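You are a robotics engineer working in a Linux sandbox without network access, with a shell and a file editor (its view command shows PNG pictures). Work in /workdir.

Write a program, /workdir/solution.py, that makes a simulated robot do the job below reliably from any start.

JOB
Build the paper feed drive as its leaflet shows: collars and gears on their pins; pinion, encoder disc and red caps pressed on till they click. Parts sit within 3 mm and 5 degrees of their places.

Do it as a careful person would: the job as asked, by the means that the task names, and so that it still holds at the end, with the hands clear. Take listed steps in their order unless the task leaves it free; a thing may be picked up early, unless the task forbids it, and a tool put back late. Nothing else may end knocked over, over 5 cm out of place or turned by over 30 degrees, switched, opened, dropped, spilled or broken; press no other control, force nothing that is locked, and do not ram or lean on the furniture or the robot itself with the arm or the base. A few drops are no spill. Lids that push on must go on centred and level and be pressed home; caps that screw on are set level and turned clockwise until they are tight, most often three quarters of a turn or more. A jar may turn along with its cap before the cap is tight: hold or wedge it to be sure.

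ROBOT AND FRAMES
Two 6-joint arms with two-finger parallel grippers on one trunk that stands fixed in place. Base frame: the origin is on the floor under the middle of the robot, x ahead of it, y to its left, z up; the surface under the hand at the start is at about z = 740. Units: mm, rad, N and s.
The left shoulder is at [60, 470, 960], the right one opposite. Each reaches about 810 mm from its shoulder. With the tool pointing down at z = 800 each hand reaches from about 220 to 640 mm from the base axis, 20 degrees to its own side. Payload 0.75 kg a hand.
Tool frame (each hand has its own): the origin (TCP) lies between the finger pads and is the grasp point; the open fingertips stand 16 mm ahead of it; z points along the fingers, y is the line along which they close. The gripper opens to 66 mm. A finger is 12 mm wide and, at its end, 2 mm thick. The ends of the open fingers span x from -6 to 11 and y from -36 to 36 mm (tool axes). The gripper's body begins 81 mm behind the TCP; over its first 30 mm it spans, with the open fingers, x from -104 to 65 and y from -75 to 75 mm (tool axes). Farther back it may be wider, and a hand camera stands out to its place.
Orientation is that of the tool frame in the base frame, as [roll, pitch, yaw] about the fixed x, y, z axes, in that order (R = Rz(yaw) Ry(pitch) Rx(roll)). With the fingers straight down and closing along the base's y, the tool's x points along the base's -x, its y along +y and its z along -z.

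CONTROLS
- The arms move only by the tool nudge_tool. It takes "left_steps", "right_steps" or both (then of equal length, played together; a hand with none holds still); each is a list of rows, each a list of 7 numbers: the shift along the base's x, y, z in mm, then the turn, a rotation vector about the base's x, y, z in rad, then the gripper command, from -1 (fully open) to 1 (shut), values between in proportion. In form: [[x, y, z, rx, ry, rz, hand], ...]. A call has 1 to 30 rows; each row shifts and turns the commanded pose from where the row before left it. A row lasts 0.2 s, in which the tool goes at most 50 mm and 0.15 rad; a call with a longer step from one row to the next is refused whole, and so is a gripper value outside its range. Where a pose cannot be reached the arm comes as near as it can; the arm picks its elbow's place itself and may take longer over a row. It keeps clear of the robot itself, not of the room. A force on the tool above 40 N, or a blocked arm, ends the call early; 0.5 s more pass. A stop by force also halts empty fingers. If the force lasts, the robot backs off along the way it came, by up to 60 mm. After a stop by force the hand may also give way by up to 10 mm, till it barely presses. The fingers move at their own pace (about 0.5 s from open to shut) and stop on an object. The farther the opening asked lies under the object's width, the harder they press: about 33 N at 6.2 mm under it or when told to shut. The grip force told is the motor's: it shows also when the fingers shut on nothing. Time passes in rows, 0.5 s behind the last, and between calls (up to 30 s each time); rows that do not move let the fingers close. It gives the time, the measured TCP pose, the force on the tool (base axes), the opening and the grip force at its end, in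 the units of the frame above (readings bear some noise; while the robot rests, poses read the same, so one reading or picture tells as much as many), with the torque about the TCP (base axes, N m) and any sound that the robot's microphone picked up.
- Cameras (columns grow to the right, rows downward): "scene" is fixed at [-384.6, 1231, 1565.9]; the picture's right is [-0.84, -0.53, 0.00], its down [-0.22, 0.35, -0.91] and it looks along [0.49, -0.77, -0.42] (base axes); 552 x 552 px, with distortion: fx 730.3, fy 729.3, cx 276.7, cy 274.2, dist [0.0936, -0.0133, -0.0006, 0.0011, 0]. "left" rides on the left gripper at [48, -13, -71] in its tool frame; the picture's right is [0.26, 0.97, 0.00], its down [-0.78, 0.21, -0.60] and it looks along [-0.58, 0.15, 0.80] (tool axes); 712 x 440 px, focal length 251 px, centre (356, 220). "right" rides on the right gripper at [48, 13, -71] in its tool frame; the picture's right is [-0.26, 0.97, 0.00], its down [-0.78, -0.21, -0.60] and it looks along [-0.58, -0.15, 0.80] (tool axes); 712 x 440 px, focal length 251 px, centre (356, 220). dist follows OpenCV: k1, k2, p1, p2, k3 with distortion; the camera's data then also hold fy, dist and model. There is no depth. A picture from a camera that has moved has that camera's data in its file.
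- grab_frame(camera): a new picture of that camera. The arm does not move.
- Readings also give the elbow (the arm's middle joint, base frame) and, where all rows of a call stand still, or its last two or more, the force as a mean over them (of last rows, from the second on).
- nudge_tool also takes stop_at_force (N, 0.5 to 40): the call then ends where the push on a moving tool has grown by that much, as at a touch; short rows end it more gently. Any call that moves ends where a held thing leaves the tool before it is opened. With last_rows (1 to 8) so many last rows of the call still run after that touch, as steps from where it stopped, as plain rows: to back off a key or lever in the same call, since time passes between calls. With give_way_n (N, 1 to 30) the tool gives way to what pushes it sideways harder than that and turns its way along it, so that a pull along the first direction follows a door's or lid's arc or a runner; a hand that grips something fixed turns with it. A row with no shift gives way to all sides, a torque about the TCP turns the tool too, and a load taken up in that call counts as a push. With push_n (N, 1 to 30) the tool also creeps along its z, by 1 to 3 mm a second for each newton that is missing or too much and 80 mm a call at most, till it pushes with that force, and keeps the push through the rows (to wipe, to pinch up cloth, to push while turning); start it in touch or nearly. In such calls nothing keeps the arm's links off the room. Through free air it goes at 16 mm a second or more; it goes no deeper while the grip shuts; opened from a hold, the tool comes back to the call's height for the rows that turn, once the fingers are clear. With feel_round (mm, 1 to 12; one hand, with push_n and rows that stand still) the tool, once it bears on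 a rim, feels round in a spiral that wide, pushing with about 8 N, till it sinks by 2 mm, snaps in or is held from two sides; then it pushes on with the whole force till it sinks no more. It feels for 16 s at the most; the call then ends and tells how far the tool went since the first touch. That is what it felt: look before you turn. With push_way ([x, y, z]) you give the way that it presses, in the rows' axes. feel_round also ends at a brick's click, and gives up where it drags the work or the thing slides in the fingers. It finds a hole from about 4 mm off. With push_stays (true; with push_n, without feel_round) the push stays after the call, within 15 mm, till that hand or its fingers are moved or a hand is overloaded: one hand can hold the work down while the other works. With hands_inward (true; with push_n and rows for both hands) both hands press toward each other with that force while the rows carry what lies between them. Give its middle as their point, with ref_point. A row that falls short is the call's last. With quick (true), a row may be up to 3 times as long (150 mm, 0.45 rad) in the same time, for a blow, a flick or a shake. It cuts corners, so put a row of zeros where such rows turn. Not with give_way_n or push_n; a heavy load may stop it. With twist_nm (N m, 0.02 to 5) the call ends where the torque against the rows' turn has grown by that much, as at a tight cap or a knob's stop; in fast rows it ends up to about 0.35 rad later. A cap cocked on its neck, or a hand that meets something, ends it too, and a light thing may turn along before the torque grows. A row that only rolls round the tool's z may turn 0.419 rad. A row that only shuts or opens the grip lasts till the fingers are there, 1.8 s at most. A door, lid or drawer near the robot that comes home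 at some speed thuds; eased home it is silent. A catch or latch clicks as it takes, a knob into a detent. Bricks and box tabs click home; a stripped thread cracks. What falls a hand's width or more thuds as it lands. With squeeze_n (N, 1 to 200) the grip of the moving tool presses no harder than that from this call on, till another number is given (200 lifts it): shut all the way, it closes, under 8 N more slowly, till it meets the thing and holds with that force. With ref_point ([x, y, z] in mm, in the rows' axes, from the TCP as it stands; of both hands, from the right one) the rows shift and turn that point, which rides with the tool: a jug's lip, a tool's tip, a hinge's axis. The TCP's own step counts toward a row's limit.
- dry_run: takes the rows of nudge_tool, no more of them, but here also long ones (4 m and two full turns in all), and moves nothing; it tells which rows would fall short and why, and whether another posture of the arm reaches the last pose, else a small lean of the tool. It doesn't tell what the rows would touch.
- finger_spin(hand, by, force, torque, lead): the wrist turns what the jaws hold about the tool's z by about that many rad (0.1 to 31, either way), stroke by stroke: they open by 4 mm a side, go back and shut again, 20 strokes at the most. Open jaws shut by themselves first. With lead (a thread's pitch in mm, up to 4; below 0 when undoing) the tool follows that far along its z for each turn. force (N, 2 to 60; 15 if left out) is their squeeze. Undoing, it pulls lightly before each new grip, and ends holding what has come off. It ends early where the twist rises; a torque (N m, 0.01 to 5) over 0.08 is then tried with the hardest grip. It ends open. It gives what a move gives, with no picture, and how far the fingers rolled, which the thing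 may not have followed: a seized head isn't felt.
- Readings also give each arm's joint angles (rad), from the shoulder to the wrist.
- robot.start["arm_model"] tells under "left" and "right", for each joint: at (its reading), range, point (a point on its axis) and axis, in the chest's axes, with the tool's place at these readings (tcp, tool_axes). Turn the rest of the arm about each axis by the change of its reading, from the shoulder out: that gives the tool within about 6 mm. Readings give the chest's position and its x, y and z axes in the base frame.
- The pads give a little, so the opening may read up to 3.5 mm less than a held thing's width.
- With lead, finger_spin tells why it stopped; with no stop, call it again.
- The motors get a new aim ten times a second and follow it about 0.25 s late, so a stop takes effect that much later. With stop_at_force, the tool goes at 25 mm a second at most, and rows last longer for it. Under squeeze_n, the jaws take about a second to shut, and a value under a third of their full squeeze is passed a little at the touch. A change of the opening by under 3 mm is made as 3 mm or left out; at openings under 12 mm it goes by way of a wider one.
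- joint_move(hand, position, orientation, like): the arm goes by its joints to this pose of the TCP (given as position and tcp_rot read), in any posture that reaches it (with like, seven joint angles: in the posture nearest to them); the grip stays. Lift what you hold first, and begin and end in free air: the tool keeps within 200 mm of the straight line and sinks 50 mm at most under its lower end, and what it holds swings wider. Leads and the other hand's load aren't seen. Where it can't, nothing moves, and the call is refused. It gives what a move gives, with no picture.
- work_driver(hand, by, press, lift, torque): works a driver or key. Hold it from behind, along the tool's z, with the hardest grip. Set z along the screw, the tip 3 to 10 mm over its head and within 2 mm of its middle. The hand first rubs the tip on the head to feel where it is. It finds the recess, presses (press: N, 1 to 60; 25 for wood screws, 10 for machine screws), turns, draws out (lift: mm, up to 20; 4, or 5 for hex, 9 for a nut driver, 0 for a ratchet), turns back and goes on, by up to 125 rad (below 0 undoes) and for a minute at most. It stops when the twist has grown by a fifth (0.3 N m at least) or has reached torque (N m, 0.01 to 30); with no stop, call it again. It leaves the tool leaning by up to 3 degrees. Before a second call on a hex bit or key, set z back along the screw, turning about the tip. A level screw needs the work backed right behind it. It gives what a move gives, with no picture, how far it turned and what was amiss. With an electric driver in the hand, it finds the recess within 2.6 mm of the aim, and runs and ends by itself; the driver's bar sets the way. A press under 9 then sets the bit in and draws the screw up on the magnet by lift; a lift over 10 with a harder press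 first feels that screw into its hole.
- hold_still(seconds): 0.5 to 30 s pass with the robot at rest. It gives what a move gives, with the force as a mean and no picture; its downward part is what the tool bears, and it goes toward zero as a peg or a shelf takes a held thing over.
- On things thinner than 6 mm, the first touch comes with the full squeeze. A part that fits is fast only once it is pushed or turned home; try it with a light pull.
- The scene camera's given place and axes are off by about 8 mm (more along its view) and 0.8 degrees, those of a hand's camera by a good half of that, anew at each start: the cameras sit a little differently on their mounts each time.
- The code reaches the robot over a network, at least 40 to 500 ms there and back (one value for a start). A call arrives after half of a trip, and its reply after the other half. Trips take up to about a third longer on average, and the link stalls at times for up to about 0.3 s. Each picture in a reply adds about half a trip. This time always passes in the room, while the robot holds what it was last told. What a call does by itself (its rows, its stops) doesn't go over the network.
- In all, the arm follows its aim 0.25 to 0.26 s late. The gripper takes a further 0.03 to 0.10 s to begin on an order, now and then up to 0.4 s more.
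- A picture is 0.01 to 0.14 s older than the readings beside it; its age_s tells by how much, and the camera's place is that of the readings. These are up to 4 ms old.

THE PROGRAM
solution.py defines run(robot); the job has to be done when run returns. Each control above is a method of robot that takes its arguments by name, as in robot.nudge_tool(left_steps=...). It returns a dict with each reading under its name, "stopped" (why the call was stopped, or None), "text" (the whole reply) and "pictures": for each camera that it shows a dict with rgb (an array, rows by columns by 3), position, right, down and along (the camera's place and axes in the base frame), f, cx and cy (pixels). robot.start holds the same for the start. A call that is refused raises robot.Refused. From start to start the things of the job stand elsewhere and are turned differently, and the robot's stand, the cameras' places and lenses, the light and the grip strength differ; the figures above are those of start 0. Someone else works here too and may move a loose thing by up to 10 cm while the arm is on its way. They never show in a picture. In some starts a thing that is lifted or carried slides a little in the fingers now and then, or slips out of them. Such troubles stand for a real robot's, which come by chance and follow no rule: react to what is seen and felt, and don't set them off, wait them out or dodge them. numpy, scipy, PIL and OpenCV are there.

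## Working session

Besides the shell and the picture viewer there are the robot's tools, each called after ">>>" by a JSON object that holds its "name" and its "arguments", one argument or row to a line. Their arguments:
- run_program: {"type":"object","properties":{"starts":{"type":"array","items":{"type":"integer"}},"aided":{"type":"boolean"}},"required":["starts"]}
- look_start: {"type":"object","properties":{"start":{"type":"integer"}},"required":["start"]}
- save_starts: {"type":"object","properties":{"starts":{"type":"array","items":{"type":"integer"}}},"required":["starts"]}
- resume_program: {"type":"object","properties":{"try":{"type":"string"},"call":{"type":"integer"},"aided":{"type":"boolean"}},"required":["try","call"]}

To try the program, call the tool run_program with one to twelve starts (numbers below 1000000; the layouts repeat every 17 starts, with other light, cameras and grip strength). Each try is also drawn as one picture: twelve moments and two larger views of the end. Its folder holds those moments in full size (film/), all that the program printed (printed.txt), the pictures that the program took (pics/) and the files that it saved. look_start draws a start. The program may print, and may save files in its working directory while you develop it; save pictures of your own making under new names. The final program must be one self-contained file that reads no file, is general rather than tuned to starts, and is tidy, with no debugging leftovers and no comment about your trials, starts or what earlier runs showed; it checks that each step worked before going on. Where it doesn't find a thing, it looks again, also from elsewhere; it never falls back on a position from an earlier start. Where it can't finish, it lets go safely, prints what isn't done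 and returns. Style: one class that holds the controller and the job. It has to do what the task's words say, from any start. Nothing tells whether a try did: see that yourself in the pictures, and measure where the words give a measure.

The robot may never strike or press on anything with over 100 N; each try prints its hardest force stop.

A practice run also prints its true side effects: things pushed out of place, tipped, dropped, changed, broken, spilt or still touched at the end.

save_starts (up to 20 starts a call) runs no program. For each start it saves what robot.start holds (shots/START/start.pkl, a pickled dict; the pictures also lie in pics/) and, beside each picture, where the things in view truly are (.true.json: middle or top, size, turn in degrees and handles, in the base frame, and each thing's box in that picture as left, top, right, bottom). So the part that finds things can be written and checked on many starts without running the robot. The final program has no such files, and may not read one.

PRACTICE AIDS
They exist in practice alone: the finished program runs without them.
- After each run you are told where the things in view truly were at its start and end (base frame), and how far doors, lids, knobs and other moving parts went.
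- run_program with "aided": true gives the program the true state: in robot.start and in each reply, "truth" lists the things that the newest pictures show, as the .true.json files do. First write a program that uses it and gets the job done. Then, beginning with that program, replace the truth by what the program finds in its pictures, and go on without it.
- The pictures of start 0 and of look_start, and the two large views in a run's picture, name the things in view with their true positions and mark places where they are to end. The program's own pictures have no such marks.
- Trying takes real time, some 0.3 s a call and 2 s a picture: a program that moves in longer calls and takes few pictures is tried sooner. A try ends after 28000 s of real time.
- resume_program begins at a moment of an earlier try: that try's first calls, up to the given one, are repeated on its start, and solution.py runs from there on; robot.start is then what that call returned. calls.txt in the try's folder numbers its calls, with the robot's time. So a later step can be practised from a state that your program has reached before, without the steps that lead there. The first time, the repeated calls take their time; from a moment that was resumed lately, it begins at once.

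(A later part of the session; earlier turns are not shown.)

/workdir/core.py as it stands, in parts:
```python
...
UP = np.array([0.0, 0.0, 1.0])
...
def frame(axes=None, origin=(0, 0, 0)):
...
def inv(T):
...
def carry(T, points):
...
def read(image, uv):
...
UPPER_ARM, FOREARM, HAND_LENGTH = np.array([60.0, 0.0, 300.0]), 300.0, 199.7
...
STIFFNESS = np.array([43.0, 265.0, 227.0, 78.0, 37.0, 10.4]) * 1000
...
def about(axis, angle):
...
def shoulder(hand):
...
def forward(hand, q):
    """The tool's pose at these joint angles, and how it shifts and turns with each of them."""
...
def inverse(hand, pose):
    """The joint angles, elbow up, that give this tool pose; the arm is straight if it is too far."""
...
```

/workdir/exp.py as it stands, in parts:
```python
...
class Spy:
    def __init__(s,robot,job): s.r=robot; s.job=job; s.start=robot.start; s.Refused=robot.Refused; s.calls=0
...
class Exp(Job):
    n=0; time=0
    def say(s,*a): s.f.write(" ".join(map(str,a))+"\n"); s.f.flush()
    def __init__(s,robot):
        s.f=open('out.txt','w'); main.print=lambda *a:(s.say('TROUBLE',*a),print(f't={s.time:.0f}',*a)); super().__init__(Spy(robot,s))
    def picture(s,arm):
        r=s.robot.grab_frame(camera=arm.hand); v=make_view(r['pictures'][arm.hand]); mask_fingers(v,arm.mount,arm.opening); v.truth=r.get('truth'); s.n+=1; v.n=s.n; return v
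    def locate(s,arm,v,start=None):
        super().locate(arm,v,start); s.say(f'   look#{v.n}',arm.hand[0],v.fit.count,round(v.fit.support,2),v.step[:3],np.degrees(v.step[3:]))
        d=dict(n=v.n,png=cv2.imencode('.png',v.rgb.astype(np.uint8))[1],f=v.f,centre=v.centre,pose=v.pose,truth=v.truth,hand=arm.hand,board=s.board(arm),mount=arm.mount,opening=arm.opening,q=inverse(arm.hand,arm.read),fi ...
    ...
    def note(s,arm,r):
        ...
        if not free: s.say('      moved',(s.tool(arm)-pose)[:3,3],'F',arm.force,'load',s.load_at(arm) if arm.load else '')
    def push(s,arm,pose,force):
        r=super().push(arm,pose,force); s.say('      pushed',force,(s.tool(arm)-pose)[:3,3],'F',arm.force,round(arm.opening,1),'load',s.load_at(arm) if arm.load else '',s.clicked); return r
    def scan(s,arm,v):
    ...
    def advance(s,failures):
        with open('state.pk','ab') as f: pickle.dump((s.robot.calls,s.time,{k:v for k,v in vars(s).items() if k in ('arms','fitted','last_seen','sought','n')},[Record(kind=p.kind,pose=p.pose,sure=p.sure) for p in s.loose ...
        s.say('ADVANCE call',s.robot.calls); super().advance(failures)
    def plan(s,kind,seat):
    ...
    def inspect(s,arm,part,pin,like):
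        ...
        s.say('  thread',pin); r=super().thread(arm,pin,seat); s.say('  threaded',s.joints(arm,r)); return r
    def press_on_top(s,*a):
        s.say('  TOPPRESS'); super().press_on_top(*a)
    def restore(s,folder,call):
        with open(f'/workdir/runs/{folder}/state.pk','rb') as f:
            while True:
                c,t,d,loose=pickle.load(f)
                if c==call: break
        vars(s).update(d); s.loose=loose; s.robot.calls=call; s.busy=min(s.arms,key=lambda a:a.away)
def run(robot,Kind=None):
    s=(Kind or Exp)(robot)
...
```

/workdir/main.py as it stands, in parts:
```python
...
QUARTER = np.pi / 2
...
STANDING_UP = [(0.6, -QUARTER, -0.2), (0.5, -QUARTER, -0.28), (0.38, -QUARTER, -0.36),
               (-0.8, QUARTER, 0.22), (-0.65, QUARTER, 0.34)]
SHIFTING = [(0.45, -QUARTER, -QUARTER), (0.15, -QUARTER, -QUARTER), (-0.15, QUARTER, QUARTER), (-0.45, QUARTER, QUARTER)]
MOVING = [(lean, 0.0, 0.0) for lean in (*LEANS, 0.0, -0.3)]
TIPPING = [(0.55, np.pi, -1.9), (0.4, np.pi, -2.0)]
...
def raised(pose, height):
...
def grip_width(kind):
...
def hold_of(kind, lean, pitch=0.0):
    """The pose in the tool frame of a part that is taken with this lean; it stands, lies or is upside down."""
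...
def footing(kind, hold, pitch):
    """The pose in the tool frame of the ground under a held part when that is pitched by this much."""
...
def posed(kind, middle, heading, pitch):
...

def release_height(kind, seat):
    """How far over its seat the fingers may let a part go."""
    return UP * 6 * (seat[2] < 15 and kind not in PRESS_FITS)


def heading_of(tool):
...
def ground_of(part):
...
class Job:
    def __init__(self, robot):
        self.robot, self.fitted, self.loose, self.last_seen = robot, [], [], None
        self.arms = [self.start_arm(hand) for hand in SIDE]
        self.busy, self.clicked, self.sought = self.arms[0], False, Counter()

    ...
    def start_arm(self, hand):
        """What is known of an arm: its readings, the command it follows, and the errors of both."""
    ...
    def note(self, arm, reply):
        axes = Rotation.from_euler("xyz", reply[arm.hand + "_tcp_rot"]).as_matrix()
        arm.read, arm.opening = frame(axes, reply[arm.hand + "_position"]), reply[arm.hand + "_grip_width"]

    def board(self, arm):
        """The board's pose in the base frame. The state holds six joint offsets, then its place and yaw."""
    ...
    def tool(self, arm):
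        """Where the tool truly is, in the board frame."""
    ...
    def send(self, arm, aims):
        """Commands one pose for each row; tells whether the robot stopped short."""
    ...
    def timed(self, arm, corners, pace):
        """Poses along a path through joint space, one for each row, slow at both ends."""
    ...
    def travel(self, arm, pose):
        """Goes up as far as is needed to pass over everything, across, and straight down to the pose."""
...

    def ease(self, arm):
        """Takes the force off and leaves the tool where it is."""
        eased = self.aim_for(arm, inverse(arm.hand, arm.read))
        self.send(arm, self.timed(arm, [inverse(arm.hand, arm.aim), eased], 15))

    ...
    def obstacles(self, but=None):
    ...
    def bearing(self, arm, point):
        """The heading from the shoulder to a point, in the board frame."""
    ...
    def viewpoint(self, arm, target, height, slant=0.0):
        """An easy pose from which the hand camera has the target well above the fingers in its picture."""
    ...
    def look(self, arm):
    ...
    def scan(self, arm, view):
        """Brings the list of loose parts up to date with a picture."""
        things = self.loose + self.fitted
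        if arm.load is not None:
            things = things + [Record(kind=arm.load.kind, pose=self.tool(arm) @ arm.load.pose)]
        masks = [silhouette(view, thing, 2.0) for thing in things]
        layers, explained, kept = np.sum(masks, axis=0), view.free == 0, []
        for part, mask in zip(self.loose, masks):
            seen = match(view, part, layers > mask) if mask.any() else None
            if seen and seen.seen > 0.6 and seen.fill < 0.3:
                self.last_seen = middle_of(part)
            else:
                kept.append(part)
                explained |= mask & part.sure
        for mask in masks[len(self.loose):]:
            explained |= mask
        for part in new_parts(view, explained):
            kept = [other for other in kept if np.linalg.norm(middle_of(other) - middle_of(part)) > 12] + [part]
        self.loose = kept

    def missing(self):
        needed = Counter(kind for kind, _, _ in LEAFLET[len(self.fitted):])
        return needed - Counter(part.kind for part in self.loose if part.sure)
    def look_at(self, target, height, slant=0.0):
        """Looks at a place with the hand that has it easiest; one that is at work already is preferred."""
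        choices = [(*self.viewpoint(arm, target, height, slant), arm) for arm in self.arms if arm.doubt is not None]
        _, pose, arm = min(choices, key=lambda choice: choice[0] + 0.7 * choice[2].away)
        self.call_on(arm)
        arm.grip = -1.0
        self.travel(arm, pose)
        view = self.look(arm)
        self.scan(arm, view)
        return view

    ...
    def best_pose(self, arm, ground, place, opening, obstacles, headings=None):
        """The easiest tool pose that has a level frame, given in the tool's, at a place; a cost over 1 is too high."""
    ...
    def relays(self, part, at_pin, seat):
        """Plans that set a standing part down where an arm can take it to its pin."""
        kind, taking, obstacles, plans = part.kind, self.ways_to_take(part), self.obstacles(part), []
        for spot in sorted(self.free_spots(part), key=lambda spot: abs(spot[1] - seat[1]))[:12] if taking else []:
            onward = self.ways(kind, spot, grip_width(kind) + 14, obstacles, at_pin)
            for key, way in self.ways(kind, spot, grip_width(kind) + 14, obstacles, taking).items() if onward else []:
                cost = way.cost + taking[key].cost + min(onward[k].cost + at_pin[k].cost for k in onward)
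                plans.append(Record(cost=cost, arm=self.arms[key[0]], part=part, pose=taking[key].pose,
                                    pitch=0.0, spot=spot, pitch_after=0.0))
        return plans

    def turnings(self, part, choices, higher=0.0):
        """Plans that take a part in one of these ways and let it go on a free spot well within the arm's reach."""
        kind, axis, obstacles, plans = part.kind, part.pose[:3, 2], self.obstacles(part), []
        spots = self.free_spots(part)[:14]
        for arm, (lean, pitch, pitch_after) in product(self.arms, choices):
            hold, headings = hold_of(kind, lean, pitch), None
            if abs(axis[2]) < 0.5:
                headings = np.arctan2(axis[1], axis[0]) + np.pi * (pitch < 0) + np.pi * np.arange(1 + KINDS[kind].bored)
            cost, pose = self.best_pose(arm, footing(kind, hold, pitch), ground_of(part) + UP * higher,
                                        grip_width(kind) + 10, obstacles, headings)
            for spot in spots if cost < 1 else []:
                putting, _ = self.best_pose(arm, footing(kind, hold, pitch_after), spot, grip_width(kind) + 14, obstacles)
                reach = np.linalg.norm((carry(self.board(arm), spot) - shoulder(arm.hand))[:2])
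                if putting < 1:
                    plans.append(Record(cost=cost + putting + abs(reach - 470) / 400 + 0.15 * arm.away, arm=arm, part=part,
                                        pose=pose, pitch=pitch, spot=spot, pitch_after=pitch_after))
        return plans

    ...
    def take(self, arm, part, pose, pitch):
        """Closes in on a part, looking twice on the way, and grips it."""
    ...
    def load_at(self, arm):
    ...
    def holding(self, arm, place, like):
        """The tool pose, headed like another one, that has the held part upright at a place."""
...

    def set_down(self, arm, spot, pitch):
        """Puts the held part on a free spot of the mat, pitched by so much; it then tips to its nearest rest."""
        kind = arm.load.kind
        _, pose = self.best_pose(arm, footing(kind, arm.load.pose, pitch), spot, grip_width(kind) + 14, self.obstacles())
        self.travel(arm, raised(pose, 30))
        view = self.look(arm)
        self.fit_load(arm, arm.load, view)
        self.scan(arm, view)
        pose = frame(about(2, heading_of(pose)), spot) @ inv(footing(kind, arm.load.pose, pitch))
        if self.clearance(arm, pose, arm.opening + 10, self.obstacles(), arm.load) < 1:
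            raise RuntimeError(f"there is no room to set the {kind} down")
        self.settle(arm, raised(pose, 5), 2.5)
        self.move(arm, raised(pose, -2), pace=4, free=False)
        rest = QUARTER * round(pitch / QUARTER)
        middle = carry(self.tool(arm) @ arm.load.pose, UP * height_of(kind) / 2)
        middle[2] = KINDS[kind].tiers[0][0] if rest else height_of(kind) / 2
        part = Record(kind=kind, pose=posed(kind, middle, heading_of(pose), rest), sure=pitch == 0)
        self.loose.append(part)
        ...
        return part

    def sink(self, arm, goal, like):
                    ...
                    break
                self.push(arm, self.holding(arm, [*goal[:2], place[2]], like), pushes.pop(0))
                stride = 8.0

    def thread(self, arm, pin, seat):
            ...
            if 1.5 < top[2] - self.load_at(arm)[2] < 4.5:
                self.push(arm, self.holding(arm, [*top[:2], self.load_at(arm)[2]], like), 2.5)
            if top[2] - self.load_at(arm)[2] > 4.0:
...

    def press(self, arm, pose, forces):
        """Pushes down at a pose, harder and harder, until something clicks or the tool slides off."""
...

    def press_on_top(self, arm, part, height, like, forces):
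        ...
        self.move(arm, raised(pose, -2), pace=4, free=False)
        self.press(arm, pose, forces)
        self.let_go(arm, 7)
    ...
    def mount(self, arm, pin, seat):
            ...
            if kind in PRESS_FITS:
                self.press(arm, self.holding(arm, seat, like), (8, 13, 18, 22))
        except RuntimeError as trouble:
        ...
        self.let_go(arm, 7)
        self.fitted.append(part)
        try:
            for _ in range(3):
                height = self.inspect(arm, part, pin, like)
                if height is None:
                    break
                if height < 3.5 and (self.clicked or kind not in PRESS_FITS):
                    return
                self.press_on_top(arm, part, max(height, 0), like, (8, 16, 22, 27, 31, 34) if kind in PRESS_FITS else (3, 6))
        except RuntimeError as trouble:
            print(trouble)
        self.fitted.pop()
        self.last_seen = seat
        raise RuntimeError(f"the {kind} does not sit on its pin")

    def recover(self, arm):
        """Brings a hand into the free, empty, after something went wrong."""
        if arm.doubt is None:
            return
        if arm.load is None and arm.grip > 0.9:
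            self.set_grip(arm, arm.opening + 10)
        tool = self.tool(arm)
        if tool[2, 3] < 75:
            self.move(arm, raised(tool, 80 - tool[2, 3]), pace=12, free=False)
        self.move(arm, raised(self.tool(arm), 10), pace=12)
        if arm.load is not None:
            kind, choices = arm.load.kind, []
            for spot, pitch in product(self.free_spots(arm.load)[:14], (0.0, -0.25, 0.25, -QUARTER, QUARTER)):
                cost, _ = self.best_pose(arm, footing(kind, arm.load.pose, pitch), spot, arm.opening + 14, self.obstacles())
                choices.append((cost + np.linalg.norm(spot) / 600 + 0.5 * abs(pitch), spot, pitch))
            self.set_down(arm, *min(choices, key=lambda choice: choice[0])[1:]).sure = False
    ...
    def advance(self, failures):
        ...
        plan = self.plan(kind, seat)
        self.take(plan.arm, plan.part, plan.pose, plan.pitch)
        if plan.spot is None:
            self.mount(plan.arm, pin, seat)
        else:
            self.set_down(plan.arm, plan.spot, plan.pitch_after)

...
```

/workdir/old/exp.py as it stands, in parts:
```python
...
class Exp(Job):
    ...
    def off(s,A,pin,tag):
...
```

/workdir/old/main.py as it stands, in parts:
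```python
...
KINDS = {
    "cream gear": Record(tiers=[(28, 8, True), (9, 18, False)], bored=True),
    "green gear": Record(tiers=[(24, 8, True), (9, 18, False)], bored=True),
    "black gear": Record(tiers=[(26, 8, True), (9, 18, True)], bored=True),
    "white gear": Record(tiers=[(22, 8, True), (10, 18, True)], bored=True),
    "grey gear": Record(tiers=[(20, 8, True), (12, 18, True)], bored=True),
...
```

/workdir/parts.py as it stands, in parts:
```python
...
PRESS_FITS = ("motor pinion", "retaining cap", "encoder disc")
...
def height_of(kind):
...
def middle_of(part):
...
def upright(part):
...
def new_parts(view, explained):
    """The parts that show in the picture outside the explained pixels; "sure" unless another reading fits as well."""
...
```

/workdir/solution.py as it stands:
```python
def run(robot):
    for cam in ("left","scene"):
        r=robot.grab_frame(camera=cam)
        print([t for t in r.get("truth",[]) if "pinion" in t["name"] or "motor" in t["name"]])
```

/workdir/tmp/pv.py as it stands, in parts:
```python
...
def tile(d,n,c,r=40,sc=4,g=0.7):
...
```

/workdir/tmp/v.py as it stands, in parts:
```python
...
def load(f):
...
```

>>> {"name": "resume_program", "arguments": {
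  "try": "019_start82",
  "call": 71,
  "aided": true
}}

```text
start 82: the program ran to its end; ended at 141 s after 2 calls; force stops 0; side effects: none; picture: runs/020_start82/film.png
truly, at the start (base frame, mm): white gear middle [609.0, -200.0, 755.0], turned 91.0 degrees; black gear middle [603.0, -113.0, 755.0], turned 76.0 degrees; short collar middle [476.0, 255.0, 750.0], turned 149.0 degrees; cream gear middle [525.0, 310.0, 755.0], turned 96.0 degrees; tall collar middle [551.0, 256.0, 755.0], turned -108.0 degrees; orange gear middle [538.0, -157.0, 755.0], turned -170.0 degrees; grey gear middle [612.0, 335.0, 755.0], turned -90.0 degrees; short collar middle [478.0, 104.0, 750.0], turned 49.0 degrees; green gear middle [442.0, -172.0, 755.0], turned -48.0 degrees; tall collar middle [429.0, 132.0, 755.0], turned 174.0 degrees; motor pinion middle [646.0, 397.0, 747.0], turned -40.0 degrees; encoder disc middle [431.0, 255.0, 753.0], turned -40.0 degrees; retaining cap middle [475.0, 209.0, 752.0], turned 19.0 degrees; retaining cap middle [430.0, 15.0, 752.0], turned -9.0 degrees; retaining cap middle [444.0, 336.0, 752.0], turned 78.0 degrees; retaining cap middle [434.0, -33.0, 752.0], turned -37.0 degrees
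truly, at the end (base frame, mm): white gear middle [609.0, -200.0, 755.0], turned 91.0 degrees; black gear middle [603.0, -113.0, 755.0], turned 76.0 degrees; short collar middle [476.0, 255.0, 750.0], turned 149.0 degrees; cream gear middle [525.0, 310.0, 755.0], turned 96.0 degrees; tall collar middle [551.0, 256.0, 755.0], turned -108.0 degrees; orange gear middle [538.0, -157.0, 755.0], turned -170.0 degrees; grey gear middle [612.0, 335.0, 755.0], turned -90.0 degrees; short collar middle [478.0, 104.0, 750.0], turned 49.0 degrees; green gear middle [442.0, -172.0, 755.0], turned -48.0 degrees; tall collar middle [429.0, 132.0, 755.0], turned 174.0 degrees; motor pinion middle [437.0, 177.0, 755.0], turned 151.0 degrees; encoder disc middle [431.0, 255.0, 753.0], turned -40.0 degrees; retaining cap middle [475.0, 209.0, 752.0], turned 19.0 degrees; retaining cap middle [430.0, 15.0, 752.0], turned -9.0 degrees; retaining cap middle [444.0, 336.0, 752.0], turned 78.0 degrees; retaining cap middle [434.0, -33.0, 752.0], turned -37.0 degrees
[{'name': 'motor pinion', 'centre': [437.0, 177.0, 755.0], 'size': [15.0, 15.0, 18.0], 'yaw': 151.0, 'tilt': 180, 'foot_top_z': [746.0, 764.0]}]
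[{'name': 'motor pinion', 'centre': [437.0, 177.0, 755.0], 'size': [15.0, 15.0, 18.0], 'yaw': 151.0, 'tilt': 180, 'foot_top_z': [746.0, 764.0]}]
```

```bash
cd /workdir
python3 - <<'E'
s=open('main.py').read()
def rep(a,b):
    global s
    assert s.count(a)==1,(s.count(a),a)
    s=s.replace(a,b)
def between(a,b,new):
    global s
    i=s.index(a); j=s.index(b,i) if b else len(s); s=s[:i]+new+s[j:]
between('SHIFTING = [','MOVING','''SHIFTING = [(lean, pitch, pitch) for lean in (0.45, 0.15, -0.15, -0.45) for pitch in (-QUARTER, QUARTER)]
''')
rep('''reply[arm.hand + "_grip_width"]
''','''reply[arm.hand + "_grip_width"]
        arm.wrench = np.r_[reply[arm.hand + "_force"], 1000 * np.array(reply[arm.hand + "_moment"])]
''')
between('    def push(','    def ease(','''    def push(self, arm, force):
        """Bears straight down with a force, by moving each joint's aim as far as its torque is lacking."""
        slope = forward(arm.hand, inverse(arm.hand, arm.read))[1]
        friction = 4.0 * np.r_[UP, np.cross(-HAND_LENGTH * arm.read[:3, 2], UP)]
        lacking = np.r_[force * UP, 0, 0, 0] + friction - arm.wrench
        aim = inverse(arm.hand, arm.aim)
        aims = self.timed(arm, [aim, aim - lacking @ slope / STIFFNESS], 8)
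        return self.send(arm, aims + aims[-1:] * 2)

''')
rep("self.push(arm, self.holding(arm, [*goal[:2], place[2]], like), pushes.pop(0))","self.push(arm, pushes.pop(0))")
rep("self.push(arm, self.holding(arm, [*top[:2], self.load_at(arm)[2]], like), 2.5)","self.push(arm, 2.5)")
between('    def press(','    def press_on_top','''    def press(self, arm, forces):
        """Pushes down, harder and harder, until something clicks or the tool slides off."""
        start = arm.read
        for force in forces:
            if self.clicked or np.linalg.norm((arm.read - start)[:2, 3]) > 4 or self.push(arm, force):
                break
        self.ease(arm)

''')
rep("self.press(arm, pose, forces)","self.press(arm, forces)")
rep("self.press(arm, self.holding(arm, seat, like), (8, 13, 18, 22))","self.press(arm, (7, 12, 16, 19, 22))")
rep('''        for part in new_parts(view, explained):
''','''        for part in new_parts(view, explained):
            for other in self.loose:
                if (other.kind == part.kind and np.linalg.norm(middle_of(other) - middle_of(part)) < 25
                        and other.pose[:3, 2] @ part.pose[:3, 2] < -0.7):
                    part.pose = end_for_end(part)
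''')
rep('''def release_height''','''def end_for_end(part):
    return part.pose @ frame(about(1, np.pi), UP * height_of(part.kind))


def release_height''')
rep('''                                    pitch=0.0, spot=spot, pitch_after=0.0))''','''                                    pitch=0.0, spot=spot, heading=heading_of(way.pose), pitch_after=0.0))''')
between('''            hold, headings = hold_of(kind, lean, pitch), None''','''        return plans

    def options''','''            hold, width = hold_of(kind, lean, pitch), grip_width(kind)
            headings = [np.arctan2(axis[1], axis[0]) + np.pi * (pitch < 0)] if abs(axis[2]) < 0.5 else None
            cost, pose = self.best_pose(arm, footing(kind, hold, pitch), ground_of(part) + UP * higher, width + 10,
                                        obstacles, headings)
            for spot in spots if cost < 1 else []:
                foot_outward = self.bearing(arm, spot) + np.pi * (np.sin(pitch_after) > 0) + np.linspace(-0.8, 0.8, 7)
                putting, put = self.best_pose(arm, footing(kind, hold, pitch_after), spot, width + 14, obstacles,
                                              foot_outward if pitch == pitch_after != 0 else None)
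                reach = np.linalg.norm((carry(self.board(arm), spot) - shoulder(arm.hand))[:2])
                if putting < 1:
                    plans.append(Record(cost=cost + putting + abs(reach - 470) / 400 + 0.15 * arm.away, arm=arm, part=part,
                                        pose=pose, pitch=pitch, spot=spot, heading=heading_of(put), pitch_after=pitch_after))
''')
between('    def set_down(','        view = self.look(arm)','''    def set_down(self, arm, spot, heading, pitch):
        """Puts the held part on a free spot of the mat, pitched by so much; it then tips to its nearest rest."""
        kind, ground = arm.load.kind, frame(about(2, heading), spot)
        self.travel(arm, raised(ground @ inv(footing(kind, arm.load.pose, pitch)), 30))
''')
rep("pose = frame(about(2, heading_of(pose)), spot) @ inv(footing(kind, arm.load.pose, pitch))","pose = ground @ inv(footing(kind, arm.load.pose, pitch))")
rep("posed(kind, middle, heading_of(pose), rest)","posed(kind, middle, heading, rest)")
rep("middle[2] = KINDS[kind].tiers[0][0] if rest else height_of(kind) / 2","middle[2] = KINDS[kind].tiers[0][0] if abs(rest) == QUARTER else height_of(kind) / 2")
rep("self.set_down(plan.arm, plan.spot, plan.pitch_after)","self.set_down(plan.arm, plan.spot, plan.heading, plan.pitch_after)")
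rep('''cost, _ = self.best_pose(arm, footing(kind, arm.load.pose, pitch), spot, arm.opening + 14, self.obstacles())
                choices.append((cost + np.linalg.norm(spot) / 600 + 0.5 * abs(pitch), spot, pitch))''','''cost, pose = self.best_pose(arm, footing(kind, arm.load.pose, pitch), spot, arm.opening + 14, self.obstacles())
                choices.append((cost + np.linalg.norm(spot) / 600 + 0.5 * abs(pitch), spot, heading_of(pose), pitch))''')
between('''        self.fitted.append(part)
        try:''','    def recover','''        self.fitted.append(part)
        try:
            height = self.drive_home(arm, part, pin, like)
        except RuntimeError as trouble:
            print(trouble)
            height = None
        if height is None or height > 3.5:
            self.fitted.pop()
            self.last_seen = seat
            raise RuntimeError(f"the {kind} does not sit on its pin")
        if kind in PRESS_FITS and not self.clicked:
            print(f"the {kind} is down on its pin but has not clicked")
            if kind in self.fallen:
                self.loose.append(Record(kind=kind, pose=end_for_end(self.fitted.pop()), sure=True))

    def drive_home(self, arm, part, pin, like):
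        """Inspects a part on its pin, pressing on its top while it is not home; gives its height over the seat."""
        clicks, height = part.kind in PRESS_FITS, self.inspect(arm, part, pin, like)
        for _ in range(1 if part.kind in self.fallen else 3):
            if height is None or height < 3.5 and (self.clicked or not clicks):
                break
            self.press_on_top(arm, part, max(height, 0), like, (8, 16, 21, 25, 28, 31) if clicks else (3, 6))
            height = self.inspect(arm, part, pin, like)
        return height

''')
rep('''        self.take(plan.arm, plan.part, plan.pose, plan.pitch)
''','''        if not upright(plan.part):
            self.fallen.add(plan.part.kind)
        self.take(plan.arm, plan.part, plan.pose, plan.pitch)
''')
rep("self.busy, self.clicked, self.sought = self.arms[0], False, Counter()","self.busy, self.clicked, self.sought, self.fallen = self.arms[0], False, Counter(), set()")
open('main.py','w').write(s)
s=open('exp.py').read()
rep('''    def push(s,arm,pose,force):
        r=super().push(arm,pose,force); s.say('      pushed',force,(s.tool(arm)-pose)[:3,3],''','''    def push(s,arm,force):
        pose=s.tool(arm); r=super().push(arm,force); s.say('      pushed',force,(s.tool(arm)-pose)[:3,3],''')
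rep("'sought','n')","'sought','n','fallen')")
rep("s.busy=min(s.arms,key=lambda a:a.away)","s.busy=min(s.arms,key=lambda a:a.away)\n        for a in s.arms: s.note(a,s.robot.start) if a.hand+'_force' in s.robot.start else None")
rep("s.f=open('out.txt','w'); main.print=lambda *a:(s.say('TROUBLE',*a),print(f't={s.time:.0f}',*a)); super().__init__(Spy(robot,s))",
    "s.f=open('out.txt','w'); main.print=lambda *a:(s.say('TROUBLE',*a),print(f't={s.time:.0f}',*a)); super().__init__(Spy(robot,s))\n        if s.RESUME: s.restore(*s.RESUME)\n    def start_arm(s,hand): return Record() if s.RESUME else super().start_arm(hand)")
rep("n=0; time=0","n=0; time=0; RESUME=None")
open('exp.py','w').write(s)
E
cat > tmp/x1.py <<'E'
class X(Exp):
    RESUME=('019_start82',71)
    def around(s,c):
        for h,sl in ((150,0.),(130,0.7),(130,-0.7)):
            arm=s.busy; arm.grip=-1.0; s.travel(arm,s.viewpoint(arm,c,h,sl)[1]); s.scan(arm,s.look(arm))
    def do(s,part,choices):
        p=min(s.turnings(part,choices),key=lambda p:p.cost); s.say('DO',p.pitch,p.pitch_after,p.spot,p.cost)
        s.take(p.arm,part,p.pose,p.pitch); r=s.set_down(p.arm,p.spot,p.heading,p.pitch_after); s.around(middle_of(r))
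        return min(s.loose,key=lambda q:np.linalg.norm(middle_of(q)-middle_of(r))),r
    def build(s):
        s.fallen.add('motor pinion')
        for k in range(6):
            if not s.fitted: s.advance(0)
        cap=min((p for p in s.loose if p.kind=='retaining cap'),key=lambda p:np.linalg.norm(middle_of(p)-[-100,130,0]))
        cap,r=s.do(cap,[(0.55,0.0,1.25)])
        if cap.pose[:3,2]@r.pose[:3,2]>0: cap.pose=end_for_end(cap)
        if not s.turnings(cap,STANDING_UP): cap,r=s.do(cap,SHIFTING)
        cap,r=s.do(cap,STANDING_UP)
        cap.pose=end_for_end(cap)
        cap,r=s.do(cap,TIPPING)
_run=run
def run(robot): _run(robot,X)
E
python3 mk.py dev && python3 tmp/smoke.py; python3 tmp/lie.py 0 16 | cut -c1-90 | sed 's/np.float64//g';  python3 mk.py dev tmp/x1.py
```

```text
UNDEFINED lean in top
UNDEFINED pitch in top
t=0 the plate was not found
smoke ok
14 [575.  80.] short collar [ -94. -276.] 6 direct ('right', (0.5), (0
2 [575.  30.] retaining cap [ 55. 181.] 1 shift ('left', (0.23), (0.45
6 [475.  30.] retaining cap [-147.  130.] 63 direct ('left', (0.23), (
1 [525.  30.] retaining cap [ -60. -283.] 45 direct ('right', (0.25), 
0 [525. -20.] short collar [-9. 63.] 138 NONE None 0.1s
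7 [425.  80.] retaining cap [ -67. -220.] 80 direct ('right', (0.47), 
14 [575.  80.] short collar [-85. -13.] 140 shift ('left', (0.21), (0.
1 [525.  30.] retaining cap [-79. -69.] 140 shift ('left', (0.25), (0.
4 [575. -20.] motor pinion [ -15. -250.] 120 direct ('right', (0.26), 
6 [475.  30.] retaining cap [-101.  217.] 21 direct ('left', (0.25), (
11 [575. -20.] tall collar [-121.  -34.] 107 direct ('right', (0.23), 
11 [575. -20.] motor pinion [-143.  -61.] 71 shift ('right', (0.21), (
16 [425. 130.] motor pinion [  -4. -182.] 159 direct ('right', (0.54), np.float6
0 [525. -20.] tall collar [-131.   71.] 154 shift ('left', (0.31), (0.
6 [475.  30.] tall collar [-51. 147.] 179 shift ('left', (1.19), (0.15
7 [425.  80.] short collar [ 22. -55.] 84 NONE None 0.1s
```

```bash
cd /workdir && wc -l core.py parts.py main.py exp.py solution.py && cat tmp/x1.py
```

```text
   363 core.py
   312 parts.py
   793 main.py
    74 exp.py
  1565 solution.py
  3107 total
class X(Exp):
    RESUME=('019_start82',71)
    def around(s,c):
        for h,sl in ((150,0.),(130,0.7),(130,-0.7)):
            arm=s.busy; arm.grip=-1.0; s.travel(arm,s.viewpoint(arm,c,h,sl)[1]); s.scan(arm,s.look(arm))
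    def do(s,part,choices):
        p=min(s.turnings(part,choices),key=lambda p:p.cost); s.say('DO',p.pitch,p.pitch_after,p.spot,p.cost)
        s.take(p.arm,part,p.pose,p.pitch); r=s.set_down(p.arm,p.spot,p.heading,p.pitch_after); s.around(middle_of(r))
        return min(s.loose,key=lambda q:np.linalg.norm(middle_of(q)-middle_of(r))),r
    def build(s):
        s.fallen.add('motor pinion')
        for k in range(6):
            if not s.fitted: s.advance(0)
        cap=min((p for p in s.loose if p.kind=='retaining cap'),key=lambda p:np.linalg.norm(middle_of(p)-[-100,130,0]))
        cap,r=s.do(cap,[(0.55,0.0,1.25)])
        if cap.pose[:3,2]@r.pose[:3,2]>0: cap.pose=end_for_end(cap)
        if not s.turnings(cap,STANDING_UP): cap,r=s.do(cap,SHIFTING)
        cap,r=s.do(cap,STANDING_UP)
        cap.pose=end_for_end(cap)
        cap,r=s.do(cap,TIPPING)
_run=run
def run(robot): _run(robot,X)
```

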